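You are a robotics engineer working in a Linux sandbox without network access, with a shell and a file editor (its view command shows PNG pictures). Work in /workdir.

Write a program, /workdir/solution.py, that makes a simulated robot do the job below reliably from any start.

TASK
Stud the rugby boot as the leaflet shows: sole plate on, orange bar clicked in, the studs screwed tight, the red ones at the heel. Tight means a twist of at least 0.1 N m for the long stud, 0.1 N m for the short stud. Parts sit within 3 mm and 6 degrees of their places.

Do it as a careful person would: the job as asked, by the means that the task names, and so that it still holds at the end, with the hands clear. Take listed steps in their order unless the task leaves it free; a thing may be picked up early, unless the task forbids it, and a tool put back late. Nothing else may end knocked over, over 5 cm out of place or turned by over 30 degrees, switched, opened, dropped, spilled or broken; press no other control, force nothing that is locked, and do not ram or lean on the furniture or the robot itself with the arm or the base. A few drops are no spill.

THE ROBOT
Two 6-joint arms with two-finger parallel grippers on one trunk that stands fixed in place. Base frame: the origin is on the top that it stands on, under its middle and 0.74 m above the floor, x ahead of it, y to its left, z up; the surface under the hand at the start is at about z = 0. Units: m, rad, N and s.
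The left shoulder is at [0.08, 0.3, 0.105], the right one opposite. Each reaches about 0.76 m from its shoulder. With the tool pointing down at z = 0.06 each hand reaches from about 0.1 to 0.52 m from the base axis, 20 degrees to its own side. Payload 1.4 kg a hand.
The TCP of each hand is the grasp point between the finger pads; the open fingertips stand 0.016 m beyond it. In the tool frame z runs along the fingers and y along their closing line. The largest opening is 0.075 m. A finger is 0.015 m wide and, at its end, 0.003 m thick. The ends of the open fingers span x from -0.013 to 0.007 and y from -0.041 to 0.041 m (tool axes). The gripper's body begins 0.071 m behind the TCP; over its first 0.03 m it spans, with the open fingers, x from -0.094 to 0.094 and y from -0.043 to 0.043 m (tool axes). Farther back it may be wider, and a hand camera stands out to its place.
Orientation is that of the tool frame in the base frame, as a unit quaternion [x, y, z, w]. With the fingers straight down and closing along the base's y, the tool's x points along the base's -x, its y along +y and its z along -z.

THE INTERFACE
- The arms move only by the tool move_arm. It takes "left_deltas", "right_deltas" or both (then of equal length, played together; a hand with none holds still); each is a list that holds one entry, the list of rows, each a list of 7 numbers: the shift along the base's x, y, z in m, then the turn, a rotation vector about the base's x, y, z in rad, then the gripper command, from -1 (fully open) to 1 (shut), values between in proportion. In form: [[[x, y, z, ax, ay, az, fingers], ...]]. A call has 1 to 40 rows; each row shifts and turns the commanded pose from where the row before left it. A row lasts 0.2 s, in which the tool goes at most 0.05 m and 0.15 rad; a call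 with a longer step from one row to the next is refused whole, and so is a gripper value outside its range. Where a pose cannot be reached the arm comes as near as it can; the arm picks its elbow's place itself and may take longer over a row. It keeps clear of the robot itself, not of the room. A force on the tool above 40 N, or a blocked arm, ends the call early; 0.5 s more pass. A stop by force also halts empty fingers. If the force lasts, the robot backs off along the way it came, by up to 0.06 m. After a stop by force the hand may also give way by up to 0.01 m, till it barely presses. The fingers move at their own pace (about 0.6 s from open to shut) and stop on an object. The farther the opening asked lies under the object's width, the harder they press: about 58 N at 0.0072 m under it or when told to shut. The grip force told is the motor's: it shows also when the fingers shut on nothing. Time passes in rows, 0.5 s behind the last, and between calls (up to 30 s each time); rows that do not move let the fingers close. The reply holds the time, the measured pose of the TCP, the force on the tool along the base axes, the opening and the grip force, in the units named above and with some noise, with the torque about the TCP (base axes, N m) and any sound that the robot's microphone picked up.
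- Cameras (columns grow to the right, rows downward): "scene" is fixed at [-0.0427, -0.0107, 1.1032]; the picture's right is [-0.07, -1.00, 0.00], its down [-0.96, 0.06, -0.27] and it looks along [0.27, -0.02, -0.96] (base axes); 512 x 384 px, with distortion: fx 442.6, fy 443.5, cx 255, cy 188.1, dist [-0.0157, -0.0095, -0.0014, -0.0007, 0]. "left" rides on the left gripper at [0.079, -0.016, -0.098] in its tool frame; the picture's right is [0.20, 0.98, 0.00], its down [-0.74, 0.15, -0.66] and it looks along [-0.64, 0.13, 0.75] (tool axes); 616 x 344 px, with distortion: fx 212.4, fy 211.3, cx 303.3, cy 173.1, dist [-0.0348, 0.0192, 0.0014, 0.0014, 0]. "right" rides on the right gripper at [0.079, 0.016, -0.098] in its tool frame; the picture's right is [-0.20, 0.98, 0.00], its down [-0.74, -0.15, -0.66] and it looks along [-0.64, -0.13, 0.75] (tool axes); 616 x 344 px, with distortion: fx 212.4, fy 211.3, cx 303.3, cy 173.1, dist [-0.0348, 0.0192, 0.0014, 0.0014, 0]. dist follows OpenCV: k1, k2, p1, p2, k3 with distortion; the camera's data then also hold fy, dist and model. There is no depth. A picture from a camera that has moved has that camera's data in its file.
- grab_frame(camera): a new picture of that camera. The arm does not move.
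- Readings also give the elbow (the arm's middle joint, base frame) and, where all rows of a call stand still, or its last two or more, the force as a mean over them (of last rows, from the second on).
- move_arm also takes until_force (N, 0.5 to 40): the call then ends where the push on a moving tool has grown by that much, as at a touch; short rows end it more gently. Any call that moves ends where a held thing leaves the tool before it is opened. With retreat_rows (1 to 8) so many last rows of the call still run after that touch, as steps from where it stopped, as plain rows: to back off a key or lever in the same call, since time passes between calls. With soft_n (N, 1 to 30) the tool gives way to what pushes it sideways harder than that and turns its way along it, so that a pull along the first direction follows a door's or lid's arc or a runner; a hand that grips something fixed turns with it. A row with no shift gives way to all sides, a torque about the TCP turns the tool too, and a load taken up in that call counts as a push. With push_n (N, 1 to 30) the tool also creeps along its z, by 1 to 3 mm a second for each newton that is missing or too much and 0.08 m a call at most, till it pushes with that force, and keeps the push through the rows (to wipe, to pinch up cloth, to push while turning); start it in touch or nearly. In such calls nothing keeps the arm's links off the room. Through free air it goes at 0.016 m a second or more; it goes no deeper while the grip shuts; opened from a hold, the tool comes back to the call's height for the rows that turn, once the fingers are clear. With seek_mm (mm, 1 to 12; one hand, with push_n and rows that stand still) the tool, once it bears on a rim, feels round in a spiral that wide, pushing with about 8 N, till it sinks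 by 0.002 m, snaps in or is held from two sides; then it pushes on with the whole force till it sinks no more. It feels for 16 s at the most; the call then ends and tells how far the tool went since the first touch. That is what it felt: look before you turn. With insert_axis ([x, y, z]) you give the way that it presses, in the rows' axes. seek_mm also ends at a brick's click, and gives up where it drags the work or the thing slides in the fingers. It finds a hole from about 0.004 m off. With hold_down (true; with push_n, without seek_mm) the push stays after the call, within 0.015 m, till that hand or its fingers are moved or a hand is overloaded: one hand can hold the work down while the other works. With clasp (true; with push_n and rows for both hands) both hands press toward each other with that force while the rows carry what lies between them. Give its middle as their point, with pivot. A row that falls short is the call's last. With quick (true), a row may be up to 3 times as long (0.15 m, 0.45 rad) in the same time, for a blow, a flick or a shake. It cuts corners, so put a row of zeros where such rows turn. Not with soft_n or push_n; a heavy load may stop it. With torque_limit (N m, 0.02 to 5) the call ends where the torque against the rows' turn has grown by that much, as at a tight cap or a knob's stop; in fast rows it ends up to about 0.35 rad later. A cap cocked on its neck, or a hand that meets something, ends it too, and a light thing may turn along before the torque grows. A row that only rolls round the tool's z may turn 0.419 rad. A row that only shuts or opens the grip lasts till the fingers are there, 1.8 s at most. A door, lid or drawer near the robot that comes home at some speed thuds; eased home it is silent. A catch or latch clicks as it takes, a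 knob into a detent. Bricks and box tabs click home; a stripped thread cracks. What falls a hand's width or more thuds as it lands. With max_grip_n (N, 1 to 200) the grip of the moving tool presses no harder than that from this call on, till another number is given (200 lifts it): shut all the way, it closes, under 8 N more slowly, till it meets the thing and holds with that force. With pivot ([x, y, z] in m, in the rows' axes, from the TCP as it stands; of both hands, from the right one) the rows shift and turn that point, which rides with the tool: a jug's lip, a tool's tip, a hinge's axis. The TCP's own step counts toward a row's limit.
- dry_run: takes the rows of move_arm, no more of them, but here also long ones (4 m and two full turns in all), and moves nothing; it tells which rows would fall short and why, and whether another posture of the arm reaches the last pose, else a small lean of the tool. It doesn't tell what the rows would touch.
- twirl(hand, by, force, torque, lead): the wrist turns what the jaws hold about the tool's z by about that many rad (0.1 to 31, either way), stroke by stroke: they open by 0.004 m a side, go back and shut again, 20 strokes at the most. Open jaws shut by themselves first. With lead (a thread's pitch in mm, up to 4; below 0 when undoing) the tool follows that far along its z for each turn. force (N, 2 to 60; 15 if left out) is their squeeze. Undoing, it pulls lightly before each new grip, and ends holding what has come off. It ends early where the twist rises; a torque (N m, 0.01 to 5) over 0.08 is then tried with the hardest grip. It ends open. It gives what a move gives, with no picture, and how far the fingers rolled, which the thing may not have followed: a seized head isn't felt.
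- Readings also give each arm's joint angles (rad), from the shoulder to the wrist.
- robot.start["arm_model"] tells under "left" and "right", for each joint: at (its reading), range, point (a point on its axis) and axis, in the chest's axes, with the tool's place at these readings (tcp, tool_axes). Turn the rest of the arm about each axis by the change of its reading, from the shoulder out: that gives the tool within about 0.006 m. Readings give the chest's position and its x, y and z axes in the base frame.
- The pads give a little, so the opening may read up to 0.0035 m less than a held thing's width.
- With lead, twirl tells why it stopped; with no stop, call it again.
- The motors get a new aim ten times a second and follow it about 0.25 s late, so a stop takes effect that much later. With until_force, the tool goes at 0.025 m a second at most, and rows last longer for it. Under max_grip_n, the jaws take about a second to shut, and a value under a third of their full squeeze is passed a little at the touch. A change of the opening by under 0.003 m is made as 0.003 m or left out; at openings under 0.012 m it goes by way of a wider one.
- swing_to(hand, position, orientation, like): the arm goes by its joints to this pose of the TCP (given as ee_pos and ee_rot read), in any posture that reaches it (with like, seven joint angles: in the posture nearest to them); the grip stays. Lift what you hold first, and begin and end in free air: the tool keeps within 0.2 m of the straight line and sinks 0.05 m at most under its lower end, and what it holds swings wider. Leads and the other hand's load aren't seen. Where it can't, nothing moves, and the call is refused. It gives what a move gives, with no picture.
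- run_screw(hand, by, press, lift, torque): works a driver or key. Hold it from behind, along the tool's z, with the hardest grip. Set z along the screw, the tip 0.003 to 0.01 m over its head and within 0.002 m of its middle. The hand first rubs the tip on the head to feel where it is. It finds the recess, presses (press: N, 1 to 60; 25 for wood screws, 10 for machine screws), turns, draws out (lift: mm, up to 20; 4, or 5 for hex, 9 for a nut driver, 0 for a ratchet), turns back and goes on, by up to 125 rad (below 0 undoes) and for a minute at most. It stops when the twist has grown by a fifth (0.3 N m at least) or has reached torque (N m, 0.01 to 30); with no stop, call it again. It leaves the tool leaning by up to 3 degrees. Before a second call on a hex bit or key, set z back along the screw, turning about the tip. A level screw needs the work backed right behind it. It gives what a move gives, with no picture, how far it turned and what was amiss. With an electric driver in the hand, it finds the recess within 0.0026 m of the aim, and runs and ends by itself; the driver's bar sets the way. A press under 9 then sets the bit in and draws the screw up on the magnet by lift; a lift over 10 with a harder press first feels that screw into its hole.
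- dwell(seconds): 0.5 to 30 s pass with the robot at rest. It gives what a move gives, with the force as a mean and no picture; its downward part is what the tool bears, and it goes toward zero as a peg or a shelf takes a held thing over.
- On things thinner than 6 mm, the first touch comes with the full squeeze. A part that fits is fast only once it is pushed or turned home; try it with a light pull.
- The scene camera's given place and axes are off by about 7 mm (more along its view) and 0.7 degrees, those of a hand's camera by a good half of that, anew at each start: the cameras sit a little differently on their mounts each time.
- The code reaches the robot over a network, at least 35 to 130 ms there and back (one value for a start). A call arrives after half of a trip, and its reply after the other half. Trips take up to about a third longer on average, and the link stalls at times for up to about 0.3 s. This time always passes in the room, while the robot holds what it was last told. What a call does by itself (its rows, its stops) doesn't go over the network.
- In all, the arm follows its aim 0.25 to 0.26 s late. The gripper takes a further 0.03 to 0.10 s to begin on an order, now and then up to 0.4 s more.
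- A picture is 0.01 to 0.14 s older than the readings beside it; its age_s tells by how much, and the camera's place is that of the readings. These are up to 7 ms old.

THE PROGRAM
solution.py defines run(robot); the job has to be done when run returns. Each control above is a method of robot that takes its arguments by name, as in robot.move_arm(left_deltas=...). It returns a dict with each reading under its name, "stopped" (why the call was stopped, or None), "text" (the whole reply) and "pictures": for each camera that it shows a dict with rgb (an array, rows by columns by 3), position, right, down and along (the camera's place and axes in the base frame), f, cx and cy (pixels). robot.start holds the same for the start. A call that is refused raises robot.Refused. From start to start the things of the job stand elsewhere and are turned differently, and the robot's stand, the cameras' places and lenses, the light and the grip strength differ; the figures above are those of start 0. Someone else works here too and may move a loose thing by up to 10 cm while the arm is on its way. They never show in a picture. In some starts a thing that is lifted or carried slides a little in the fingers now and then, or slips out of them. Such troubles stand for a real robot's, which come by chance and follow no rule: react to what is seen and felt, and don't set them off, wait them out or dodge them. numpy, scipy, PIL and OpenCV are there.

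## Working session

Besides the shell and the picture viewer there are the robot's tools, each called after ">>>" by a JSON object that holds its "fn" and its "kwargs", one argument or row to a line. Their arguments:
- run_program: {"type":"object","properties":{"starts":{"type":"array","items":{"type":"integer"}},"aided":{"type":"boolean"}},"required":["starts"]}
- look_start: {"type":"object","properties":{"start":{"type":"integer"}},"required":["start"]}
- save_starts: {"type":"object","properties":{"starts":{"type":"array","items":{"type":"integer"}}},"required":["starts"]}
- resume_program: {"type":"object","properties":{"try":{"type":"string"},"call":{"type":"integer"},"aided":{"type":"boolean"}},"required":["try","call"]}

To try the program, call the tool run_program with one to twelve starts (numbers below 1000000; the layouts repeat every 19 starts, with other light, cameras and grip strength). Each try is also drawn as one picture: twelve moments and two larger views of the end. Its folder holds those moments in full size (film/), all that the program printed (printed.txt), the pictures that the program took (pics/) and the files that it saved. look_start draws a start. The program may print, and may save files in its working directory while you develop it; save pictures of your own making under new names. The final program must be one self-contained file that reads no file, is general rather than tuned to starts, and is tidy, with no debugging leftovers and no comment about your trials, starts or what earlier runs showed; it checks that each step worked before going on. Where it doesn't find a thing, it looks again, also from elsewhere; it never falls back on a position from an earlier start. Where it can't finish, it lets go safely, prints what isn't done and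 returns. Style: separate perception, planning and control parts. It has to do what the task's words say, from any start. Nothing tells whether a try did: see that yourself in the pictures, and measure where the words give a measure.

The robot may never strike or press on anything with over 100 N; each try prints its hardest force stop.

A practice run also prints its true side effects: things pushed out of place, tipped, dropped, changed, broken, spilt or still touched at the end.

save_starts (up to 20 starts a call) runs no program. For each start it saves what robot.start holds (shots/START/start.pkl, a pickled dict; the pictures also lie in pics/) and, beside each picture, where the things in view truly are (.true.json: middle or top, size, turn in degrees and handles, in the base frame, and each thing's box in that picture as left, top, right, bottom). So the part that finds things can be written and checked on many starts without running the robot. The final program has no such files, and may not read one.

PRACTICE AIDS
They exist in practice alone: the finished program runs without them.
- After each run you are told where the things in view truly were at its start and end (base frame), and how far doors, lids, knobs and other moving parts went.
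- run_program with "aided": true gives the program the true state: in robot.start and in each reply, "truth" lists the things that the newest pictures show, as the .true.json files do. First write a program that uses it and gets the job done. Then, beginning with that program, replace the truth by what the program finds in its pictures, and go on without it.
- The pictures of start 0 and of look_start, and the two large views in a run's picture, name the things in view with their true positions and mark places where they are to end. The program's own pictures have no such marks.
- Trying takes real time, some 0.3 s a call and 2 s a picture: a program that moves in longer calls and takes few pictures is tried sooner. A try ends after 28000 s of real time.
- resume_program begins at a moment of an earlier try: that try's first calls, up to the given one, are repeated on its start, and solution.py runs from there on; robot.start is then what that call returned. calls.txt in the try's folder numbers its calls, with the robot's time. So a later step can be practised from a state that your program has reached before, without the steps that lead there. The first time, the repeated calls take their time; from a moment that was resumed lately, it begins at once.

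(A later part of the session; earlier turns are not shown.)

```bash
cd /workdir && cat dev/p0_geom.py dev/p1_plan.py dev/p6_arm.py
```

```text
import contextlib
import copy
import itertools
from dataclasses import dataclass

import cv2
import numpy as np
from scipy.spatial import ConvexHull
from scipy.spatial.transform import Rotation

# ======================================================================================
# Geometry
# ======================================================================================

X, Y, Z = np.eye(3)
HANDS = ("left", "right")


def rot(vector):
    return Rotation.from_rotvec(vector).as_matrix()


def rotvec(matrix):
    return Rotation.from_matrix(matrix).as_rotvec()


def pose(position=(0, 0, 0), rotation=np.eye(3)):
    T = np.eye(4)
    T[:3, :3], T[:3, 3] = rotation, position
    return T


def twist(vector):
    """The pose made of a shift (first three numbers) and a rotation vector (last three)."""
    return pose(vector[:3], rot(vector[3:6]))


def untwist(T):
    return np.concatenate([T[..., :3, 3], rotvec(T[..., :3, :3])], axis=-1)


def flat_pose(x, y, yaw, z=0.0):
    return pose((x, y, z), rot(yaw * Z))


def inv(T):
    return np.linalg.inv(T)


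def apply(T, points):
    return np.asarray(points, float) @ T[:3, :3].T + T[:3, 3]


def shifted(T, shift):
    return pose(T[:3, 3] + shift, T[:3, :3])


def turned(T, vector, centre):
    R = rot(vector)
    return pose(centre + R @ (T[:3, 3] - centre), R @ T[:3, :3])


def heading(vector):
    return float(np.arctan2(vector[1], vector[0]))


def direction(angle):
    return np.array([np.cos(angle), np.sin(angle), 0.0])


def wrap(angle, period=2 * np.pi):
    return (angle + period / 2) % period - period / 2


def norm(vector):
    return np.linalg.norm(vector, axis=-1)


def tool_axes(yaw, lean=0.0):
    """Tool pointing down with its camera facing `yaw`; a positive lean lowers the camera."""
    return rot(yaw * Z) @ rot(-lean * Y) @ np.diag([-1.0, 1.0, -1.0])


def spin(axis, angles):
    """Rotation matrices about one base axis (0, 1 or 2) for an array of angles."""
    i, j = (axis + 1) % 3, (axis + 2) % 3
    R = np.zeros(np.shape(angles) + (3, 3))
    R[..., axis, axis] = 1
    R[..., i, i] = R[..., j, j] = np.cos(angles)
    R[..., j, i] = np.sin(angles)
    R[..., i, j] = -np.sin(angles)
    return R


class Chain:
    """One arm as its motors see it. Joint vectors are yaw, three pitches, wrist swing, roll."""

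    JOINTS = [0, 1, 3, 4, 5, 6]
    TOOL_DOWN = np.diag([-1.0, 1.0, -1.0])

    def __init__(self, model, chest):
        at = np.array(model["at"])[self.JOINTS]
        point = np.array(model["point"])[self.JOINTS] + chest
        axis = np.array(model["axis"])[self.JOINTS]
        side = np.sign(axis[0, 2])
        self.sign = np.array([side, 1, 1, 1, -side, -side])
        self.zero = np.array([0, 0, 0, 0, np.pi / 2, 0])
        ends = (np.array(model["range"])[self.JOINTS].T - self.zero) * self.sign
        self.low, self.high = ends.min(0), ends.max(0)
        self.base = np.array([point[0, 0], point[0, 1], point[1, 2]])
        wrist = point[4] + axis[4] * np.dot(point[5] - point[4], axis[4])
        self.shoulder = norm(point[1, :2] - point[0, :2])
        self.upper, self.fore, self.neck = norm(np.diff([*point[1:4], wrist], axis=0))
        self.crank = np.arccos((point[3, 2] - point[2, 2]) / self.fore) - at[1] - at[2]
        self.tcp = np.array(model["tool_axes"]) @ (np.array(model["tcp"]) + chest - wrist) * [1, 0, 1]

    def frames(self, q):
        """Joint points (shoulder, elbow, neck, wrist), the neck's axes and the tool's pose."""
        q = np.asarray(q, float)
        yaw = spin(2, q[..., 0])
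        out, pitch = yaw[..., 0], np.cumsum(q[..., 1:4], axis=-1) + [0, self.crank, 0]
        points = [self.base + self.shoulder * out]
        for k, length in enumerate((self.upper, self.fore, self.neck)):
            angle = pitch[..., k, None]
            points.append(points[-1] + length * (np.sin(angle) * out + np.cos(angle) * Z))
        neck = yaw @ spin(1, pitch[..., 2] - np.pi)
        T = np.zeros(q.shape[:-1] + (4, 4))
        T[..., :3, :3] = neck @ spin(0, q[..., 4]) @ spin(2, q[..., 5]) @ self.TOOL_DOWN
        T[..., :3, 3] = points[-1] + T[..., :3, :3] @ self.tcp
        T[..., 3, 3] = 1
        return np.stack(points, axis=-2), neck, T

    def forward(self, q):
        return self.frames(q)[2]

    def inverse(self, T):
        """Elbow-up joints for tool poses; NaN where the arm is too short."""
        T = np.asarray(T, float)
        wrist = T[..., :3, 3] - T[..., :3, :3] @ self.tcp - self.base
        yaw = np.arctan2(wrist[..., 1], wrist[..., 0])
        R = spin(2, -yaw) @ T[..., :3, :3] @ self.TOOL_DOWN
        swing = -np.arcsin(np.clip(R[..., 1, 2], -1, 1))
        pitch = np.arctan2(R[..., 0, 2], R[..., 2, 2]) + np.pi
        roll = np.arctan2(R[..., 1, 0], R[..., 1, 1])
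        r = np.hypot(wrist[..., 0], wrist[..., 1]) - self.shoulder - self.neck * np.sin(pitch)
        h = wrist[..., 2] - self.neck * np.cos(pitch)
        with np.errstate(invalid="ignore"):
            bend = np.arccos((r * r + h * h - self.upper ** 2 - self.fore ** 2) / (2 * self.upper * self.fore))
        lift = np.arctan2(r, h) - np.arctan2(self.fore * np.sin(bend), self.upper + self.fore * np.cos(bend))
        elbow = bend - self.crank
        return np.stack([yaw, lift, elbow, pitch - lift - elbow, swing, roll], axis=-1)

    def slack(self, q):
        """How far (rad) joint vectors stay from the joints' ends and from the stretched elbow."""
        q = np.asarray(q, float)
        room = np.minimum(np.minimum(q - self.low, self.high - q).min(-1), q[..., 2] + self.crank - 0.15)
        return np.nan_to_num(room, nan=-1.0)

    def axes(self, q):
        """Each joint's axis and a point on it, with the tool's pose."""
        points, neck, T = self.frames(q)
        across = neck[..., 1]
        axis = np.stack([np.broadcast_to(Z, across.shape), across, across, across, neck[..., 0], -T[..., :3, 2]], -2)
        foot = np.broadcast_to(self.base, across.shape)[..., None, :]
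        return axis, np.concatenate([foot, points, points[..., 3:, :]], axis=-2), T

    def jacobian(self, q):
        axis, point, T = self.axes(q)
        return np.vstack([np.cross(axis, T[:3, 3] - point).T, axis.T])

# ======================================================================================
# Planning: room model and paths
# ======================================================================================

FULL_OPENING = 0.075
PINCH = np.array([-0.001, 0, 0.009])      # where the fingertips hold a small thing
TIP_CORNERS = np.array([(0.005, 0, 0.0168), (-0.0073, 0, 0.0118)])
TIP_HEEL = np.array([-0.012, 0, 0.013])     # what meets the table first when the tool leans back
# Balls (x, y, z, radius) in the tool frame; a finger's y counts from its pad.
FINGER_BALLS = np.array([
    (0.004, 0.0015, 0.014, 0.002), (-0.005, 0.0015, 0.0105, 0.002), (0.003, 0.002, 0.003, 0.004),
    (-0.011, 0.002, 0.003, 0.004), (-0.020, 0.003, -0.005, 0.005), (0.002, 0.004, -0.010, 0.006),
    (-0.031, 0.004, -0.016, 0.006), (-0.001, 0.007, -0.025, 0.008), (-0.044, 0.006, -0.029, 0.008),
    (-0.003, 0.010, -0.045, 0.012), (-0.064, 0.009, -0.046, 0.010), (-0.092, 0.011, -0.062, 0.012),
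    (-0.020, 0.008, -0.032, 0.011), (-0.035, 0.011, -0.052, 0.014)])
BODY_BALLS = np.array(
    [(x, y, -0.073, 0.016) for x in (-0.088, -0.06, -0.03, -0.004) for y in (-0.034, 0, 0.034)]
    + [(-0.044, 0, z, 0.035) for z in (-0.105, -0.14, -0.175)] + [(-0.09, 0, -0.098, 0.02)])


class Box:
    def __init__(self, T, low, high):
        low, high = np.array(low, float), np.array(high, float)
        self.T, self.half = T @ pose((low + high) / 2), (high - low) / 2

    def distance(self, points):
        d = np.abs((points - self.T[:3, 3]) @ self.T[:3, :3]) - self.half
        return norm(np.maximum(d, 0)) + np.minimum(d.max(-1), 0)


class Balls:
    def __init__(self, centres, radii):
        self.centres, self.radii = np.reshape(centres, (-1, 3)), np.asarray(radii, float)

    def distance(self, points):
        flat = points.reshape(-1, 3)
        square = (flat ** 2).sum(1)[:, None] - 2 * flat @ self.centres.T + (self.centres ** 2).sum(1)
        return (np.sqrt(np.maximum(square, 0)) - self.radii).min(1).reshape(points.shape[:-1])


class Shape:
    """The arm as a set of balls, with its fingers at some opening and with what it carries."""

    def __init__(self, calibration, opening, load=()):
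        self.calibration, self.chain, lens = calibration, calibration.chain, calibration.lens()[:3, 3]
        finger = FINGER_BALLS + (0, opening / 2, 0, 0)
        camera = [(lens[0] + 0.008, 1.1 * lens[1], lens[2] - 0.012, 0.018),
                  (0.05, 0.7 * lens[1], -0.117, 0.012), (0.02, 0.4 * lens[1], -0.12, 0.012)]
        self.tool = np.vstack([finger, finger * (1, -1, 1, 1), camera, BODY_BALLS, np.reshape(load, (-1, 4))])
        self.radii = np.r_[self.tool[:, 3], [0.04] * 3, [0.04] * 6, [0.045] * 5]
        self.margins = np.r_[0.001 + 0.06 * norm(self.tool[:, :3] - PINCH), [0.015] * 14]
        self.hand = len(self.tool) + 3

    def balls(self, q):
        points, neck, T = self.chain.frames(q + self.calibration.bend(q, 0, self.calibration.values))
        shoulder, elbow, knuckle, wrist = (points[:, k, None] for k in range(4))
        tool = self.tool[:, :3] @ T[:, :3, :3].transpose(0, 2, 1) + T[:, None, :3, 3]
        motor = wrist + np.array([0.035, 0.07])[:, None] * neck[:, None, :, 0]
        up = np.cross(knuckle - elbow, neck[:, None, :, 1]) / self.chain.fore
        share = np.linspace(0, 1, 6)[:, None]
        fore = elbow + share * (knuckle - elbow) + 0.055 * np.minimum(4 * share, 1 - share) * up
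        upper = shoulder + share[1:] * (elbow - shoulder)
        return apply(twist(self.calibration.values[4]), np.concatenate([tool, motor, knuckle, fore, upper], axis=1))

    def gaps(self, q, obstacles):
        """For each joint vector, each ball's gap to the table, the obstacles and the arm's own shoulder."""
        q = np.atleast_2d(q)
        balls = self.balls(q)
        gap = np.min([balls[..., 2]] + [obstacle.distance(balls) for obstacle in obstacles], axis=0)
        hand, foot = balls[:, :self.hand], self.chain.base * (1, 1, 0)
        elbow = self.chain.frames(q)[0][:, 1, None]
        for a, b, radius in ((foot, self.chain.base, 0.066), (self.chain.base, elbow, 0.055)):
            share = np.clip(((hand - a) * (b - a)).sum(-1) / ((b - a) ** 2).sum(-1), 0, 1)
            gap[:, :self.hand] = np.minimum(gap[:, :self.hand], norm(hand - a - share[..., None] * (b - a)) - radius)
        return gap - self.radii

    def clearance(self, q, obstacles):
        return self.gaps(q, obstacles).min(1)

    def ease(self, tools, obstacles, rises=(0, 0.04)):
        """How freely the arm takes these poses and those above them: not at all at 0, with room to spare at 1."""
        q = np.array([self.calibration.motors(pose(rise * Z) @ tools) for rise in rises])
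        ease = np.minimum(self.chain.slack(q).min(0) / 0.1, 1.5)
        for level in q:
            hopeful = np.flatnonzero(ease > 0)
            for first in range(0, len(hopeful), 200):
                some = hopeful[first:first + 200]
                ease[some] = np.minimum(ease[some], (self.gaps(level[some], obstacles) / self.margins).min(1))
        return ease


JOINT_WEIGHT = np.array([0.4, 0.4, 0.35, 0.25, 0.17, 0.1])      # tool travel (m) for one rad


def joint_line(a, b, step=0.012):
    count = max(1, int(np.ceil(norm((b - a) * JOINT_WEIGHT) / step)))
    return a + (b - a) * np.arange(1, count + 1)[:, None] / count


def find_path(shape, start, goal, obstacles, margin=0.02):
    """Corner points of a free joint path (RRT-Connect, then shortened), or None."""
    chain, rng = shape.chain, np.random.default_rng(0)
    ends = np.array([start, goal])
    room = shape.clearance(ends, obstacles) - 0.002

    def free(a, b):
        line = joint_line(a, b)
        needed = (room + 0.25 * norm((line[:, None] - ends) * JOINT_WEIGHT)).min(1)
        ok = shape.clearance(line, obstacles) >= np.minimum(needed, margin)
        return len(line) if ok.all() else int(np.argmin(ok)), line

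    def joined(a, b):
        count, line = free(a, b)
        return count == len(line)

    def grow(tree, target):
        near = int(np.argmin(norm((np.array([q for q, _ in tree]) - target) * JOINT_WEIGHT)))
        count, line = free(tree[near][0], target)
        if count:
            tree.append((line[count - 1] if count == len(line) else line[(count - 1) * 2 // 3], near))
        return count > 0, count == len(line)

    def branch(tree):
        nodes, k = [], len(tree) - 1
        while k is not None:
            nodes.append(tree[k][0])
            k = tree[k][1]
        return nodes

    if joined(start, goal):
        return [goal]
    trees = [[(start, None)], [(goal, None)]]
    for attempt in range(1200):
        spread = np.array([0.2, 0.4, 0.4, 0.4, 0.3, 0.3]) * min(0.5 + attempt / 100, 2)
        sample = start + rng.random() * (goal - start) + rng.normal(size=6) * spread - [0, 0.15, 0.15, 0, 0, 0]
        sample = np.clip(sample, np.maximum(chain.low + 0.04, [-9, -0.9, 0.45, -9, -1.2, -9]),
                         np.minimum(chain.high - 0.04, [9, 9, 9, 9, 1.2, 9]))
        first, second = trees[attempt % 2], trees[1 - attempt % 2]
        if grow(first, sample)[0] and grow(second, first[-1][0])[1]:
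            path = branch(trees[0])[::-1] + branch(trees[1])[1:]
            break
    else:
        return None
    for _ in range(40):
        if len(path) < 3:
            break
        i, j = np.sort(rng.choice(len(path) - 1, 2, replace=False))
        a, b = (path[k] + rng.random() * (path[k + 1] - path[k]) for k in (i, j))
        if joined(a, b):
            path = path[:i + 1] + [a, b] + path[j + 1:]
    corners, k = [], 0
    while k < len(path) - 1:
        k = next((j for j in range(len(path) - 1, k + 1, -1) if joined(path[k], path[j])), k + 1)
        corners.append(path[k])
    return corners


def paced(chain, corners, step):
    """Points along a joint path, a row apart; they come closer at its ends and corners."""
    path = []
    for a, b in zip(corners, corners[1:]):
        T = chain.forward(a + (b - a) * np.linspace(0, 1, 9)[:, None])
        moves = untwist(inv(T[:-1]) @ T[1:])
        rows = 8 * max(norm(moves[:, :3]).max(), norm(moves[:, 3:]).max() * min(0.27, step / 0.1)) / step
        pace = np.r_[0.5, np.ones(max(int(np.ceil(rows - 1.25)), 0)), 0.5, 0.25]
        path += list(a + (b - a) * (np.cumsum(pace) / pace.sum())[:, None])


def at(point, rotation, spot=PINCH):
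    """The tool's pose with this rotation that brings `spot` (tool frame) to a point."""
    return pose(np.asarray(point) - rotation @ spot, rotation)


def pinching(point, rotation):
    """The tool's pose with the fingertips reaching down to a point and their pinch straight above it."""
    T = at(point, rotation)
    return shifted(T, (point[2] - apply(T, TIP_CORNERS)[:, 2].min()) * Z)


def between(A, B, step, spot=PINCH):
    """Tool poses from A to B that take `spot` along a straight line."""
    a, b, turn = apply(A, spot), apply(B, spot), rotvec(B[:3, :3] @ A[:3, :3].T)
    count = int(max(1, np.ceil(norm(b - a) / step), np.ceil(norm(turn) / min(6 * step, 0.13))))
    return np.array([at(a + (b - a) * s, rot(turn * s) @ A[:3, :3], spot) for s in np.arange(1, count + 1) / count])

# ======================================================================================
# Control: one arm
# ======================================================================================


REST = np.array([0.7, -0.5, 1.5, 1.3, 0, 0])
MIRROR = {"left": np.ones(6), "right": np.array([-1, 1, 1, 1, -1, -1])}


class Trouble(Exception):
    """A step did not go as planned; it may be tried again."""


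class Arm:
    """Moves one arm by joint paths. Its joints are soft and stick, so each aim leads its joint a little."""

    FRICTION = np.array([0.006, 0.014, 0.013, 0.012, 0.011, 0.010])       # rad
    STIFFNESS = np.array([80, 80, 80, 10, 5, 5])                           # N m / rad
    SCATTER = np.array([0.002, 0, 0.002, 0.002, 0.002, 0.002])             # rad, of where a joint comes to rest
    MOUNTS = {"left": (0.07864, -0.0162, -0.0977, -0.6, -0.4881, 1.3049),
              "right": (0.07864, 0.0162, -0.0977, -0.515, -0.6322, 1.6907)}

    def __init__(self, robot, hand):
        self.robot, self.hand, self.rest = robot, hand, REST * MIRROR[hand]
        self.chain = Chain(robot.start["arm_model"][hand], np.array(robot.start["chest position"]))
        self.calibration = Calibration(self.chain, twist(np.array(self.MOUNTS[hand])))
        self.friction, self.offset = self.FRICTION.copy(), np.zeros(6)
        self.q, self.lag, self.snaps = None, np.zeros(6), 0
        self.read(robot.start)
        self.aim, self.fingers, self.load = self.q.copy(), 1 - 2 * self.opening / FULL_OPENING, ()

    def read(self, reply):
        q = (np.array(reply[self.hand + "_joint angles"])[self.chain.JOINTS] - self.chain.zero) * self.chain.sign
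        J = self.chain.jacobian(q)[:3]
        miss = reply[self.hand + "_ee_pos"] - self.chain.forward(q)[:3, 3]
        q = q + J.T @ np.linalg.solve(J @ J.T + 0.35 ** 2 * np.eye(3), miss)
        if self.q is not None:
            self.lag = np.clip(self.lag + (abs(q - self.q) > 0.0012) * (q - self.q) / 0.003, -1, 1)
        self.q, self.opening = q, reply[self.hand + "_opening"]

    @property
    def tool(self):
        return self.calibration.tool(self.q, self.lag)

    def shape(self, opening=None, load=None):
        opening = max(self.opening, FULL_OPENING * (1 - self.fingers) / 2) if opening is None else opening
        return Shape(self.calibration, opening, self.load if load is None else load)

    def motors(self, T):
        return self.calibration.motors(T)

    def look(self):
        picture = self.robot.grab_frame(camera=self.hand)["pictures"][self.hand]
        return View(picture, self.calibration, self.q, self.lag, self.opening)

    def play(self, aims, rest=1, fingers=None, **options):
        """Send joint aims as rows, then `rest` still rows. Returns why the robot stopped early, or None."""
        rows, last = [], self.chain.forward(self.aim)
        for k, aim in enumerate(aims):
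            T = self.chain.forward(aim)
            step = np.r_[T[:3, 3] - last[:3, 3], rotvec(T[:3, :3] @ last[:3, :3].T)]
            count = int(max(1, np.ceil(norm(step[:3]) / 0.049), np.ceil(norm(step[3:]) / 0.148)))
            self.fingers = self.fingers if fingers is None else fingers[k]
            rows += [[*map(float, step / count), float(self.fingers)]] * count
            self.aim, last = aim, T
        rows += [[0.0] * 6 + [float(self.fingers)]] * rest
        for first in range(0, len(rows), 40):
            reply = self.robot.move_arm(**{self.hand + "_deltas": [rows[first:first + 40]]}, **options)
            self.read(reply)
            self.snaps += "snap" in reply["text"]
            stopped = reply["stopped"]
            if "out of reach" in reply["text"]:
                if norm(self.chain.forward(self.q)[:3, 3] - last[:3, 3]) > 0.01 or first + 40 < len(rows):
                    stopped = stopped or "the arm does not reach there"
                self.halt(reply)
            elif stopped:
                self.aim, self.offset = self.q.copy(), np.zeros(6)
            if len(self.load) and (self.opening < 0.008 or "left the tool" in (stopped or "")):
                self.load = ()
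                raise Trouble("it slipped from the fingers")
            if stopped:
                return stopped
        return None

    def halt(self, reply):
        """Make the pose that the arm has its aim, after the robot has changed that aim by itself."""
        T = self.chain.forward(self.q)
        self.aim, self.offset = self.q.copy(), np.zeros(6)
        with contextlib.suppress(self.robot.Refused):
            self.read(self.robot.swing_to(hand=self.hand, position=T[:3, 3].tolist(), like=reply[self.hand + "_joint angles"],
                                          orientation=Rotation.from_matrix(T[:3, :3]).as_quat().tolist()))

    def leading(self, path):
        """The aims that take the joints along a path, and the way that each joint goes last."""
        aims, reached, way = [], self.q, np.zeros(6)
        for q in path:
            moves = abs(q - reached) > 0.0008
            reached, way = np.where(moves, q, reached), np.where(moves, np.sign(q - reached), way)
            aims.append(reached + self.offset + way * self.friction)
        return np.array(aims), way

    def strain(self, q, force, spot=PINCH, torque=0 * Z):
        """How far beyond q the aims must lie for a spot of the tool to push with this force and torque."""
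        lever = self.chain.forward(q)[:3, :3] @ spot
        return self.chain.jacobian(q).T @ np.r_[force, torque + np.cross(lever, force)] / self.STIFFNESS

    def drive(self, path, touching=False, rest=1, push=None, spot=PINCH, grip=None, **options):
        """Go along a joint path, one point a row, perhaps pushing all the way, or setting the fingers first."""
        if not (self.chain.slack(path) > -0.002).all() and self.chain.slack(path).min() < self.chain.slack(self.q):
            raise Trouble("the arm does not reach there")
        before = self.q
        aims, way = self.leading(path)
        if push is not None:
            aims += [self.strain(q, push, spot) for q in path]
        if grip is not None:
            self.open(grip)
            aims = np.vstack([self.aim, aims])
        stopped = self.play(aims, rest, **options)
        if stopped and not ("torque_limit" in options and "torque" in stopped):
            raise Trouble(stopped)
        if not touching and not stopped and push is None:
            short = np.clip(path[-1] - self.q, -0.015, 0.015) * abs(way)
            short = np.where(abs(self.q - before) < 0.001, way * np.maximum(abs(short), 0.006), short)
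            self.offset += 0.35 * short
            self.friction = np.clip(self.friction + 0.25 * short * way, 0.4 * self.FRICTION, 2.5 * self.FRICTION)
        return stopped

    def joints(self, poses):
        """The joint path that takes the tool through these true poses, backlash and all."""
        path, lag, last = [], self.lag, self.motors(self.tool)
        for q in self.motors(poses):
            lag, last = np.clip(lag + (q - last) / 0.003, -1, 1), q
            path.append(q - self.calibration.values[2] * lag)

    def follow(self, poses, **options):
        return self.drive(self.joints(poses), **options)

    def line(self, T, step=0.012, spot=PINCH, **options):
        return self.follow(between(self.tool, T, step, spot), **options)

    def rise(self, height, step=0.012):
        """Go straight up, or as nearly so as the joints allow."""
        path = self.joints(between(self.tool, shifted(self.tool, height * Z), step))
        if np.isnan(path).any() or (path[:, 2] + self.chain.crank).min() < 0.15:
            self.lower(-height, step=step)
        else:
            self.drive(np.clip(path, self.chain.low + 0.02, self.chain.high - 0.02))

    def travel(self, goal, obstacles, step=0.035):
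        """Go to a joint vector by a free path."""
        corners = find_path(self.shape(), self.q, goal, obstacles)
        if corners is None:
            raise Trouble("no free path")
        self.drive(paced(self.chain, [self.q, *corners], step), rest=2)

    def open(self, opening):
        """Have the fingers go to this opening during the next move."""
        self.fingers = float(np.clip(1 - 2 * opening / FULL_OPENING, -1, 1))

    def grip(self, opening):
        self.open(opening)
        self.play([])

    def slopes(self, spots):
        """How spots of the tool shift with each joint."""
        axis, point, T = self.chain.axes(self.q)
        return np.cross(axis, apply(T, spots)[:, None] - point).transpose(0, 2, 1)

    def landing(self, T, spots):
        """What spots of the tool will miss their places in pose T by, once the shoulder has lowered them to that
        height; and the shoulder's turn for it."""
        miss, slope = apply(self.tool, spots) - apply(T, spots), self.slopes(spots)[..., 1]
        turn = -miss[:, 2].mean() / slope[:, 2].mean()
        return miss + turn * slope, turn

    def correct(self, T, spots, gap):
        """Make ready to land in pose T from `gap` above it. A joint cannot be set finely, so few joints move."""
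        miss, turn = self.landing(T, spots)
        weights, slopes = np.array([1, 1, 0.4]) / np.sqrt(len(spots)), self.slopes(spots)
        J = np.vstack([(slopes * weights[:, None]).reshape(-1, 6), 0.02 * self.chain.jacobian(self.q)[3:]])
        wanted = np.r_[-(miss * weights).ravel(), 0.02 * rotvec(T[:3, :3] @ self.tool[:3, :3].T)]
        best, least = np.zeros(6), np.inf
        for moved in itertools.product((0, 1), (1,), (0, 1), (0, 1), (0, 1), (0, 1)):
            step = np.linalg.solve((J * moved).T @ (J * moved) + 1e-4 * np.eye(6), (J * moved).T @ wanted)
            scatter = self.SCATTER * moved * (1 + (step * self.lag < 0) * [1, 0, 0.3, 0.3, 0.3, 0.3] + (abs(step) < 0.003))
            cost = norm(J @ step - wanted) ** 2 + ((J * scatter) ** 2).sum()
            if cost < least:
                best, least = step, cost
        best[1] += turn + gap / slopes[:, 2, 1].mean()
        best[1] *= abs(best[1]) > 0.003
        best -= self.calibration.values[2] * (np.sign(best) - self.lag) * (abs(best) > 0.001)
        self.drive((self.q + best)[None])

    def settle(self, T, spots, gap, tolerance, tries=5):
        """Hover so that the tool will land in pose T within a tolerance; returns the miss."""
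        for k in range(tries + 1):
            miss = norm(self.landing(T, spots)[0] * (1, 1, 0.4)).max()
            height = (apply(self.tool, spots) - apply(T, spots))[:, 2].mean()
            if k == tries or (miss < tolerance and abs(height - gap) < 0.003):
                return miss
            self.correct(T, spots, gap)

    def lower(self, depth, spot=PINCH, step=0.003, **options):
        """Lower a spot of the tool, or raise it, with the shoulder alone."""
        turn = -depth / self.slopes([spot])[0, 2, 1]
        count = int(np.ceil(abs(depth) / step))
        self.drive(self.q + np.outer(np.arange(1, count + 1) / count, turn * np.eye(6)[1]), touching=True, **options)

    def bear(self, force, spot=PINCH, torque=0 * Z):
        """Push on what the tool touches or holds, then ease off. Returns its pose under that load."""
        q = self.q
        strain = self.strain(q, force, spot, torque)
        self.play([q + self.offset + share * (strain + self.friction * np.tanh(strain / 0.004)) for share in (0.5, 1)], 2)
        loaded = self.tool
        self.play([q + self.offset])
        return loaded

    def press(self, spot, most):
        """Press down harder and harder with a spot of the tool, till something snaps."""
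        q, trim, snaps, start = self.q, np.zeros(6), self.snaps, apply(self.tool, spot)
        for force in np.arange(4, most, 3):
            strain = self.strain(q, -force * Z, spot)
            stopped = self.play([q + self.offset + strain + trim + self.friction * np.tanh(strain / 0.004)])
            if self.snaps > snaps or stopped or norm(apply(self.tool, spot) - start) > 0.012:
                break
            trim += 0.5 * (q - self.q) * [1, 0, 1, 1, 1, 1]
        note("pressed", force / 1000, self.snaps > snaps, trim, apply(self.tool, spot) - start)
        self.play([self.aim + share * (q + self.offset - self.aim) for share in (0.4, 0.8, 1)])
```

```bash
cd /workdir && cat dev/p7_scene.py dev/p9_grips.py
```

```text
# ======================================================================================
# Perception: the scene
# ======================================================================================

WIDE = np.array([0.02] * 3 + [0.08] * 3)
NARROW = np.array([0.004] * 3 + [0.02] * 3)
MAST = Box(pose(), (-0.1, -0.045, 0), (0.04, 0.045, 1.2))
FEET = [Box(flat_pose(0, 0, yaw), (-0.051, -0.021, 0), (0.051, 0.021, 0.045)) for yaw in np.arange(4) * np.pi / 4]
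FEET += [Box(pose((0.06, y, 0)), (-x, -0.108, 0), (x, 0.108, z)) for y in (-0.3, 0.3) for x, z in ((0.046, 0.02), (0.037, 0.053))]


def box_corners(box):
    return apply(box.T, box.half * [(x, y, z) for x in (-1, 1) for y in (-1, 1) for z in (-1, 1)])


class Scene:
    """What is known of the room, from the hands' pictures."""

    def __init__(self, robot, arms):
        self.robot, self.arms, self.overhead = robot, arms, FixedCamera(robot.start["pictures"]["scene"])
        self.map = Map([arm.calibration for arm in arms] + [self.overhead])
        self.things, self.plan, self.spots, self.in_sight = {}, TablePlan(), {}, set()
        self.fixtures = {"robot": [MAST, *FEET], "rest": [], "fittings": []}

    def frame(self, name):
        return self.things[name].T

    def covered(self):
        """Whether the plate lies on the boot."""
        return "plate" in self.things and self.frame("plate")[2, 3] > 0.1

    def furniture(self):
        """Boxes round the large things, by name."""
        boxes = dict(self.fixtures)
        for name, thing in self.things.items():
            boxes[name] = [Box(thing.T, low, high) for low, high in BULK.get(name, ())]
        return boxes

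    def look(self, arm=None):
        """A picture of an arm's camera, or of the scene camera, with the robot in it marked as unseen."""
        if arm is None:
            view = View(self.robot.grab_frame(camera="scene")["pictures"]["scene"], self.overhead)
        else:
            view = arm.look()
            if view.opening > FULL_OPENING - 0.001:
                self.see_fingers(view)
            view = view.past_hand()
        for other in self.arms:
            if other is not arm:
                shape = other.shape()
                view.hide_balls(shape.balls(other.q[None])[0], shape.radii + 0.01)
        return view

    def see_fingers(self, view):
        edges, M = finger_edges(FULL_OPENING), inv(view.calibration.lens())
        known = sum(s.thing is None and s.calibration is view.calibration for s in self.map.sightings)
        shifts = [(0, 0)] if known > 1 else [(x, y) for x in (-0.004, 0, 0.004) for y in (-0.004, 0, 0.004)]
        fits = [track(view, edges, shifted(M, (x, y, 0)), [0.005] * 3 + [0.012] * 3, (7, 4, 2, 1.5)) for x, y in shifts]
        fit = max(fits, key=lambda fit: fit.matched)
        if fit.share > 0.7 and known < 5:
            self.map.add(view, fit)
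            self.map.adjust(1)

    def unobstructed(self, view, name):
        """The view without what hides a thing, or the table."""
        hiding = {"leaflet": ("boot",), "table": ("boot", "leaflet", "plate", *self.fixtures)}.get(name, ("boot", "leaflet"))
        if name == "boot" or (name == "plate" and self.covered()):
            hiding = ("fittings",)
        boxes, to_camera = self.furniture(), inv(view.camera)
        return view.without([apply(to_camera, box_corners(box)) for key in hiding for box in boxes.get(key, ())])

    def follow(self, view, name, spread=NARROW):
        """Fit a known thing near its place; a good fit goes into the map. None if too little of it is in sight."""
        M, enough = inv(view.camera) @ self.frame(name), KINDS[name].enough
        fit = track(self.unobstructed(view, name), KINDS[name].model, M, spread)
        if fit.share < 0.6 or fit.matched < enough:
            return False if fit.share < 0.45 and fit.seen > enough else None
        self.map.add(view, fit, self.things[name])
        return True

    def refresh(self, view, empty=True):
        """Take in a picture. It calibrates the arm, and shows where loose things are now."""
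        self.in_sight = set()
        for name in ("plate", "holder") if self.covered() else ("boot", "plate", "holder"):
            seen = self.follow(view, name) if name in self.things else None
            if seen or (seen is False and empty and name != "boot" and self.discover([view], name, moved=True)):
                self.in_sight.add(name)
        self.map.adjust()
        if empty:
            self.chart([view])

    def loosen(self, name):
        """From now on a thing that may have been touched counts as a new one."""
        if name in self.things:
            old = self.things[name]
            self.things[name] = Thing(name, old.T, KINDS[name].spread, old.rough)

    def discover(self, views, name, moved=False):
        """Search whole pictures for a thing. It counts as a new one unless it is about where it was."""
        kind, seen = KINDS[name], [self.unobstructed(view, name) for view in views]
        best, most = None, 1.3 * kind.enough
        for guess in search(seen, kind, 3):
            fits = [(view, track(view, kind.model, inv(view.camera) @ guess, WIDE, (8, 5, 3, 2, 1.5))) for view in seen]
            fits = [(view, fit) for view, fit in fits if fit.share > 0.7 and fit.matched > 0.5 * kind.enough
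                    and kind.stands(view.camera @ fit.M)]
            if sum(fit.matched for _, fit in fits) > most:
                best, most = fits, sum(fit.matched for _, fit in fits)
        if best is None:
            return False
        view, fit = max(best, key=lambda pair: pair[1].matched)
        T, known = view.camera @ fit.M, self.things.get(name)
        if known is None or norm(known.T[:3, 3] - T[:3, 3]) > (0.004 if moved else 0.08):
            place = T @ inv(kind.rest)
            rest = flat_pose(*place[:2, 3], heading(place[:, 0])) @ kind.rest
            self.things[name] = Thing(name, rest, kind.spread, kind.rough)
            if moved and name == "plate":
                self.place_plate(T)
        for view, fit in best:
            if self.frame(name)[:3, 0] @ T[:3, 0] < 0:
                fit = track(view, kind.model, fit.M @ pose(rotation=rot(np.pi * Z)), NARROW)
            self.map.add(view, fit, self.things[name])
        return True

    def take_in(self, views):
        """Find the large things in the first pictures of the room."""
        missed = []
        for view in views:
            for name in ("boot", "plate", "holder"):
                if (name in self.things and self.follow(view, name)) or self.discover([view], name):
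                    self.map.adjust()
                else:
                    missed.append((view, name))
        for name in KINDS:
            if name not in self.things and self.discover(views, name):
                self.map.adjust()
        for view, name in missed:
            if name in self.things:
                self.follow(view, name)
        self.map.adjust()
        if "plate" in self.things:
            self.fixtures["rest"] = [Box(self.frame("plate"), *PLATE_REST)]
        self.chart(views)

    def take_in_again(self, views):
        """Find the loose things afresh."""
        for name in ("plate", "holder"):
            if not (name in self.things and any([self.follow(view, name) for view in views])):
                self.discover(views, name, moved=True)
        self.map.adjust()
        self.plan = TablePlan()
        self.chart(views)

    def ground(self, points):
        """The height of the table, or of the holder, under points."""
        if "holder" not in self.things:
            return 0 * points[..., 2]
        return HOLDER_TOP * (abs(apply(inv(self.frame("holder")), points)[..., :2]) < HOLDER_HALF).all(-1)

    def chart(self, views):
        """Enter in the plan where small parts seem to be."""
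        sighted = {sighting.calibration for sighting in self.map.sightings}
        self.plan.add([self.unobstructed(view, "table") for view in views if view.calibration in sighted], self.ground)
        self.spots = {kind: self.plan.spots(kind) for kind in PIECES}

    def places(self, kind):
        """Points where things of a kind seem to be, the likeliest first."""
        if kind == "plate":
            return [self.frame(kind)[:3, 3]] if kind in self.things else []
        return [point for point, _ in self.spots[kind]]

    def forget(self, kind, point):
        """A thing is not in this place, or no longer."""
        if kind == "plate":
            del self.things[kind]
        else:
            self.plan.erase(point, PIECES[kind].radius + 0.004)
            self.spots = {name: self.plan.spots(name) for name in PIECES}
            self.loosen("holder")

    def inspect(self, view, kind, point, earlier=None):
        """The thing of this kind near a point, or None. An earlier sight of it helps to tell how it lies,
        and how far off it is when the camera is low."""
        if kind == "plate":
            T = self.frame(kind)
            return Part(kind, T, apply(T, GRIP_POINTS[kind])[2] - 0.0012) if kind in self.in_sight else None
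        piece = PIECES[kind]
        near = [spot for spot, _ in self.spots[kind] if norm((spot - point)[:2]) < 0.02]
        point = min(near, key=lambda spot: norm((spot - point)[:2])) if near and earlier is None else point
        ground = float(self.ground(point))
        rests = [(piece.lying(tilt, roll), doubt) for tilt, roll, doubt in piece.attitudes]
        rests += [] if kind == "bar" else [(pose(), 0 if ground else 99)]
        part = locate(view, kind, point, ground, rests, 0.35 * piece.radius + 0.004, earlier.evidence if earlier else 0)
        if earlier is None:
            return part if part.score > piece.enough else None
        sight = part.middle - view.camera[:3, 3]
        ahead, trust = direction(heading(sight)), 1 / (1 + (0.5 * norm(sight[:2]) / sight[2]) ** 2)
        part.T = shifted(part.T, (1 - trust) * ((earlier.middle - part.middle) @ ahead) * ahead)
        return part if part.score > 0.65 * piece.enough else None

    def plate_in_hand(self, view, held):
        """The plate's pose in the tool frame, from the one it had when gripped; None if it isn't seen."""
        to_lens, pivot = inv(view.calibration.lens()), apply(held, GRIP_POINTS["plate"])
        guesses = [turned(held @ pose(x * X), pitch * Y, pivot) for x in (0, -0.008, 0.008) for pitch in np.arange(-5, 6) * 0.06]
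        fits = [track(view, KINDS["plate"].model, to_lens @ guess, (0.004, 0.002, 0.003, 0.03, 0.06, 0.05), (8, 5, 3, 2, 1.5))
                for guess in guesses]
        fit = max(fits, key=lambda fit: fit.matched)
        self.score = fit.share
        return inv(to_lens) @ fit.M if fit.share > 0.55 else None

    def part_in_hand(self, views, kind, held):
        """A small part's pose in the tool frame. It keeps its place in these pictures, and what lies behind it does not."""
        piece, views, to_lens = PIECES[kind], [view.bare() for view in views], inv(views[0].calibration.lens())
        view, middle = views[-1], apply(held, piece.middle)
        model = Placed(piece.model, flat_pose(0, 0, np.pi / 6 * (kind != "bar" and view.opening > ON_CORNERS)))
        pitches, slides = np.arange(-12, 13) * 0.04, np.repeat(np.arange(-20, 21) * 0.7, 3)
        poses = [to_lens @ turned(held, pitch * Y, middle) for pitch in pitches]
        shifts = np.c_[0.2 * np.sign(to_lens[0, 0]) * slides + np.resize([-1, 0, 1], len(slides)), -slides]
        scores = scan(views, model, poses, shifts) - piece.enough * (0.6 * abs(pitches)[:, None] + 0.015 * abs(slides))
        k, j = np.unravel_index(scores.argmax(), scores.shape)
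        centre = apply(to_lens, middle)
        ray = view.rays(view.project(centre) + shifts[j])[0]
        guess = shifted(poses[k], ray * norm(centre) / norm(ray) - centre)
        fit = track(view, model, guess, (0.0005, 0.0005, 0.0005, 0.01, 0.03, 0.02), (1.5, 1.5))
        self.score = scores[k, j]
        return inv(to_lens) @ fit.M if scores[k, j] > 0.35 * piece.enough else held

    def place_plate(self, T):
        self.things["plate"] = Thing("plate", T, (0.01, 0.01, 0.005, 0.05, 0.05, 0.1))

    def on_plate(self, view, kind, T):
        """Where a part that should have pose T on the plate is, or None."""
        piece, view = PIECES[kind], view.bare()
        M = inv(view.camera) @ T
        shifts = pixel_shifts(view, T[:3, 3], 0.004)
        scores = scan([view], piece.model, [M], shifts)[0]
        fit = track(view, piece.model, M, (0.001, 0.001, 0.003, 0.05, 0.1, 0.05), (4, 2.5, 1.5, 1.5))
        self.score = scores.max()
        return view.camera @ fit.M if scores.max() > 0.7 * piece.enough else None

    def fitted(self, kind, T):
        corners = PIECES[kind].model.corners
        self.fixtures["fittings"].append(Box(T, corners.min(0).clip((-1, -1, 0)), corners.max(0)))

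# ======================================================================================
# Planning: where to look from, how to grip and where to put down
# ======================================================================================

LEANS = np.radians(np.arange(-35, 85, 5))
YAWS = np.radians(np.arange(0, 360, 10))
OPENINGS = {"plate": 0.07, "bar": 0.032, "long": 0.032, "short": 0.032}
STROKE_OPENING = 0.028
# Where the fingertips reach on the plate and on the bar, and how high above a stud's seat or the table.
GRIP_POINTS = {"plate": MM * np.array([-40, -1.1, -3.8]), "bar": MM * np.array([0, 0, 7.5])}
TIP_HEIGHT = 0.0022
STUD_PINCH = 0.008 * Z
ENTERED = SHANK - 0.002          # height of a stud's seat over the plate when its thread begins to catch
CATCH, STROKE = np.radians(40), np.radians(60)
GOOD_EASE = 0.45


@dataclass
class Move:
    """How an arm takes a thing, and the tool's pose where it leaves it: in its seat, or on the table on the way."""
    arm: object
    take: np.ndarray
    opening: float
    leave: np.ndarray
    merit: float
    final: bool = True


def yaw_of(tool):
    return heading(np.cross(tool[:3, 1], Z))


def footing(part):
    """A level frame on the ground under a thing's grip, with x along the thing."""
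    if part.kind in GRIP_POINTS:
        point = apply(part.T, GRIP_POINTS[part.kind])
        return flat_pose(*point[:2], heading(part.T[:, 0]), point[2])
    if part.tilt < 0.3:
        return pose(part.T[:3, 3] + TIP_HEIGHT * Z)
    return flat_pose(*apply(part.T, STUD_PINCH)[:2], heading(part.T[:, 2]), part.ground + TIP_HEIGHT)


def worst_in_turn(ease, turn):
    """For each of YAWS (last axis), the least ease on a clockwise turn from it."""
    return np.min([np.roll(ease, k, axis=-1) for k in range(round(turn / YAWS[1]) + 1)], axis=0)


def takes(part, direct=True):
    """Tool poses that grip a thing, with their openings and awkwardness. Only `direct` ones can seat it."""
    leans, usual = LEANS[LEANS < 0.9], OPENINGS[part.kind]
    ways = [(0 * Z, yaw, 0, usual, 0) for yaw in ((0, np.pi) if part.kind in GRIP_POINTS else (0,))]
    if part.kind == "plate" and not direct:
        ways += [((a + b) / 2 - GRIP_POINTS["plate"] * (1, 1, 0), heading(a - b) + side, 0, norm(a - b) - 0.003, 0.6)
                 for a, b in (HOLES[[2, 4]], HOLES[[3, 5]]) for side in (-np.pi / 2, np.pi / 2)]
    elif part.kind == "bar" and not direct:
        ways = [(slide * X + (0.013 * abs(roll) - 0.005) * Z, yaw + skew, roll, usual, 8 * abs(slide) + abs(roll) + abs(skew))
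                for slide in (0, -0.02, 0.02) for yaw in (0, np.pi) for skew in (0, -0.25, 0.25) for roll in (0, -0.2, 0.2)]
    elif part.kind in STUD_LENGTH and part.tilt < 0.3:
        ways, leans = [(0 * Z, yaw, 0, usual, 0) for yaw in YAWS], LEANS[abs(LEANS - 0.57) < 0.14]
    elif not direct:
        leans = leans[1::2]
        ways = [(0.015 * abs(roll) * Z - 0.002 * X, yaw, roll, usual + 0.008 * abs(np.sin(yaw)),
                 0.2 * abs(np.sin(yaw)) + 0.3 * abs(np.sin(2 * yaw)) + abs(roll))
                for yaw in np.radians(np.arange(0, 360, 18)) for roll in (0, -0.25, 0.25)]
    found = [(footing(part) @ pinching(point, rot(roll * direction(yaw)) @ tool_axes(yaw, lean)), opening, awkward)
             for point, yaw, roll, opening, awkward in ways for lean in leans]
    return [np.array(column) for column in zip(*found)]


class Planner:
    def __init__(self, scene):
        self.scene, self.arms, self.failed = scene, scene.arms, []

    def obstacles(self, arm, part=None, resting=False):
        """All that an arm must keep clear of, but for one thing. The other arm may be taken as `resting`."""
        boxes = [box for name, own in self.scene.furniture().items() if not (part and name == part.kind) for box in own]
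        other = next(other for other in self.arms if other is not arm)
        shape = other.shape()
        centres, radii = list(shape.balls((other.rest if resting else other.q)[None])[0]), list(shape.radii + 0.01)
        for kind, spots in self.scene.spots.items():
            for point, _ in spots:
                if not (part and kind == part.kind and norm((point - part.middle)[:2]) < PIECES[kind].radius):
                    centres.append(point)
                    radii.append(PIECES[kind].radius)
        return boxes + [Balls(centres, radii)]

    def ease(self, arm, tools, openings, part=None, **options):
        obstacles, openings = self.obstacles(arm, part, True), np.broadcast_to(openings, tools.shape[:-2])
        ease = np.zeros(openings.shape)
        for opening in np.unique(openings):
            ease[openings == opening] = arm.shape(opening, ()).ease(tools[openings == opening], obstacles, **options)
        for move in self.failed:
            apart = norm((tools - move.take)[..., :3, 3]) / 0.04 + norm((tools - move.take)[..., :3, 2]) / 0.3
            ease *= 1 - 0.6 * np.exp(-apart ** 2) * (move.arm is arm)
        return ease

    def viewpoint(self, arm, point, distance, side=None, slant=0.45):
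        """Joints that have the camera look at a point, as nearly as may be toward `side` and this far off the
        vertical, with what they cost."""
        lens, obstacles = arm.calibration.lens(), self.obstacles(arm, resting=True)
        spots = [apply(lens, distance * far * np.array([0, -0.3, 0.954])) for far in (1, 1.25, 1.6)]
        poses = np.array([at(point, tool_axes(yaw, lean), spot) for spot in spots for yaw in YAWS[::2] for lean in LEANS[::2]])
        q = arm.motors(poses)
        poses, q = poses[arm.chain.slack(q) > 0.06], q[arm.chain.slack(q) > 0.06]
        if not len(q):
            return None, np.inf
        way = point - (poses @ lens)[:, :3, 3]
        far, way = norm(way), way / norm(way)[:, None]
        sight = point - way[:, None] * np.linspace(0.045, distance, 12)[:, None]
        cost = abs(np.arccos(-way[:, 2]) - slant) + norm((q - arm.q) * JOINT_WEIGHT) + 2 * (far / distance - 1)
        cost += 0 if side is None else 0.5 * abs(wrap(np.arctan2(way[:, 1], way[:, 0]) - side))
        cost += 5 * (np.min([obstacle.distance(sight).min(1) for obstacle in obstacles], axis=0) < 0.012)
        cost[arm.shape(FULL_OPENING, ()).clearance(q, obstacles) < 0.015] = np.inf
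        return q[cost.argmin()], cost.min()

    def entries(self, arm, hole):
        """For each of LEANS, the best pose in which to set a stud in a hole and turn it till it catches."""
        tools = np.array([[at(hole + ENTERED * Z + STUD_PINCH, tool_axes(yaw, lean)) for yaw in YAWS] for lean in LEANS])
        ease = worst_in_turn(self.ease(arm, tools, OPENINGS["long"], rises=(0, 0.05)), CATCH)
        ease *= 0.7 + 0.1 * np.maximum(worst_in_turn(ease, YAWS[1]) + np.roll(ease, -1, axis=1), 0)
        return tools[np.arange(len(LEANS)), ease.argmax(1)], ease.max(1)

    def stroke(self, arm, hole):
        """The yaw and lean at which to begin the strokes that screw a stud down, and their ease."""
        leans = LEANS[abs(LEANS - 0.6) < 0.2]
        tools = np.array([[pinching(hole + TIP_HEIGHT * Z, tool_axes(yaw, lean)) for yaw in YAWS] for lean in leans])
        ease = worst_in_turn(self.ease(arm, tools, STROKE_OPENING), STROKE + 2 * YAWS[1])
        swing = np.nan_to_num(abs(arm.motors(np.roll(tools, 4, axis=1))[..., 4]))
        i, k = np.unravel_index((ease - 0.3 * swing - abs(leans - 0.55)[:, None]).argmax(), ease.shape)
        return YAWS[k] - YAWS[1], leans[i], ease[i, k]

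    def seating(self, arm, part, tools, seat, entries):
        """For grips on a thing, the tool's poses with the thing in its seat, and their merit."""
        if part.kind in GRIP_POINTS:
            seats = [seat, seat @ flat_pose(0, 0, np.pi)][:2 if part.kind == "bar" else 1]
            leaves = np.array([T @ inv(part.T) @ tools for T in seats])
            ease = self.ease(arm, leaves, OPENINGS[part.kind], part if part.kind == "plate" else None, rises=(0, 0.05))
            ease *= 1 - 0.6 * abs(np.arcsin(tools[:, 2, 0]) + 0.45)
            return leaves[ease.argmax(0), np.arange(len(tools))], ease.max(0)
        axis = part.T[:3, 2] @ tools[:, :3, :3]
        lean = np.arctan2(-axis[:, 0], -axis[:, 2])
        merit = np.interp(lean, LEANS, entries[1], -1, -1) * (1 - 0.6 * abs(lean - 0.55)).clip(0.1)
        return entries[0][abs(lean[:, None] - LEANS).argmin(1)], merit

    def direct(self, arm, parts, seat, entries):
        """For each of several poses of a thing, the best move that takes it straight to its seat."""
        tools, openings, _ = takes(parts[0])
        leaves, merit = self.seating(arm, parts[0], tools, seat, entries)
        keep = merit >= min(0, merit.max())
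        tools = np.array([part.T for part in parts])[:, None] @ inv(parts[0].T) @ tools[keep]
        ease = self.ease(arm, tools, openings[keep], parts[0])
        total = np.minimum(ease, merit[keep]) * (0.7 + 0.1 * (ease + merit[keep]).clip(0))
        return [Move(arm, own[k], openings[keep][k], leaves[keep][k], row[k])
                for own, row, k in zip(tools, total, total.argmax(1))]

    def stagings(self, part):
        """The thing as it would lie in free places of the table, or a plate on its rest, turned in all ways."""
        lying, obstacles = pose((*-part.middle[:2], -part.ground)) @ part.T, self.obstacles(self.arms[0], part, True)
        points = [(x, y, 0) for x in np.arange(0.14, 0.65, 0.045) for y in np.arange(-0.45, 0.46, 0.045)]
        outline, room = np.zeros((1, 3)), PIECES[part.kind].radius + 0.035 if part.kind in PIECES else 0.02
        if part.kind == "plate":
            points += [apply(rest.T, (x, 0, rest.half[2] + 0.002)) for rest in self.scene.fixtures["rest"] for x in (-0.045, 0, 0.045)]
            outline = np.c_[PLATE_OUTLINE, np.zeros(len(PLATE_OUTLINE))][::2]
        places = [Part(part.kind, flat_pose(x, y, yaw, z) @ lying, z) for x, y, z in points for yaw in YAWS[::3]]
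        rims = np.array([apply(place.T, outline) for place in places])
        gaps = [obstacle.distance(rims).min(1) + [1.0 * (place.ground > 0 and obstacle in self.scene.fixtures["rest"])
                                                  for place in places] for obstacle in obstacles]
        return [place for place, gap in zip(places, np.min(gaps, axis=0)) if gap > room]

    def move(self, part, seat):
        """The best move that brings a thing to its seat, or else to a place from where one does."""
        entries = {arm: None if part.kind in GRIP_POINTS else self.entries(arm, seat[:3, 3]) for arm in self.arms}
        best = max((self.direct(arm, [part], seat, entries[arm])[0] for arm in self.arms), key=lambda move: move.merit)
        if best.merit > GOOD_EASE:
            return best
        places = self.stagings(part)
        onward = np.max([[move.merit for move in self.direct(arm, [part] + places, seat, entries[arm])[1:]]
                         for arm in self.arms], axis=0)
        order = np.argsort(-onward)[:150]
        tools, openings, awkward = takes(part, direct=False)
        for arm in self.arms:
            ease = self.ease(arm, tools, openings, part)
            ease = np.where(ease > 0, ease * (1 - np.minimum(awkward, 0.8)), ease)
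            for k in np.argsort(-ease)[:16]:
                leaves = np.array([places[i].T for i in order]) @ inv(part.T) @ tools[k]
                merits = np.array([self.ease(arm, leaves, openings[k], part), onward[order], 0 * order + ease[k]])
                merit = 0.1 * merits.min(0) * (3 + merits.sum(0).clip(0) / 2 - 2 * norm((leaves - tools[k])[:, :3, 3]))
                if merit.max() > best.merit:
                    best = Move(arm, tools[k], openings[k], leaves[merit.argmax()], merit.max(), False)
        return best


def facing_like(seen, part):
    """A bar is the same either way round; this turns it to face as it did before."""
    if seen.kind == "bar" and seen.T[:3, 0] @ part.T[:3, 0] < 0:
        seen.T = seen.T @ flat_pose(0, 0, np.pi)
    return seen


def centred(held, kind):
    """A thing's pose in the tool frame once the fingers have squared it up between them."""
    point = GRIP_POINTS.get(kind, STUD_PINCH)
    up = held[:3, 2] * (1, 0, 1)
    if norm(up) < 0.9 or (kind in GRIP_POINTS and abs(held[1, 1]) < 0.9):
        return held
    across = Y * (np.sign(held[1, 1]) if kind in GRIP_POINTS else 1)
    R = np.column_stack([np.cross(across, up / norm(up)), across, up / norm(up)])
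    return at(apply(held, point) * (1, 0, 1), R, point)


def load_balls(kind, held):
    """Balls round a thing in the hand."""
    if kind == "plate":
        centres, radius = np.c_[PLATE_OUTLINE, np.full(len(PLATE_OUTLINE), -0.002)][::2], 0.006
    elif kind == "bar":
        centres, radius = np.array([(x, 0, 0.006) for x in (-0.024, -0.012, 0, 0.012, 0.024)]), 0.009
    else:
        centres, radius = np.outer([0.001, 0.012], Z), 0.01
    return np.c_[apply(held, centres), np.full(len(centres), radius)]


class HoleSearch:
    """Where a hole may lie round its expected place, given the taps that missed it. Its place is least sure
    in the direction in which the camera looks."""

    CATCHES = 0.0011          # how near a tap has to be

    def __init__(self, yaw):
        steps = np.arange(-0.009, 0.0091, 0.00025)
        self.offsets = np.stack(np.meshgrid(steps, steps, [0.0], indexing="ij"), axis=-1)[:, :, 0]
        self.belief = (1 + norm(self.offsets @ rot(yaw * Z) / (0.002, 0.001, 1)) ** 2 / 5) ** -3.5

    def missed(self, offset, surely):
        self.belief *= 1 - surely / (1 + (norm((self.offsets - offset)[..., :2]) / self.CATCHES) ** 6)

    def likeliest(self):
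        chance = cv2.GaussianBlur(self.belief, (0, 0), 2.5)
        return self.offsets[np.unravel_index(chance.argmax(), chance.shape)]
```

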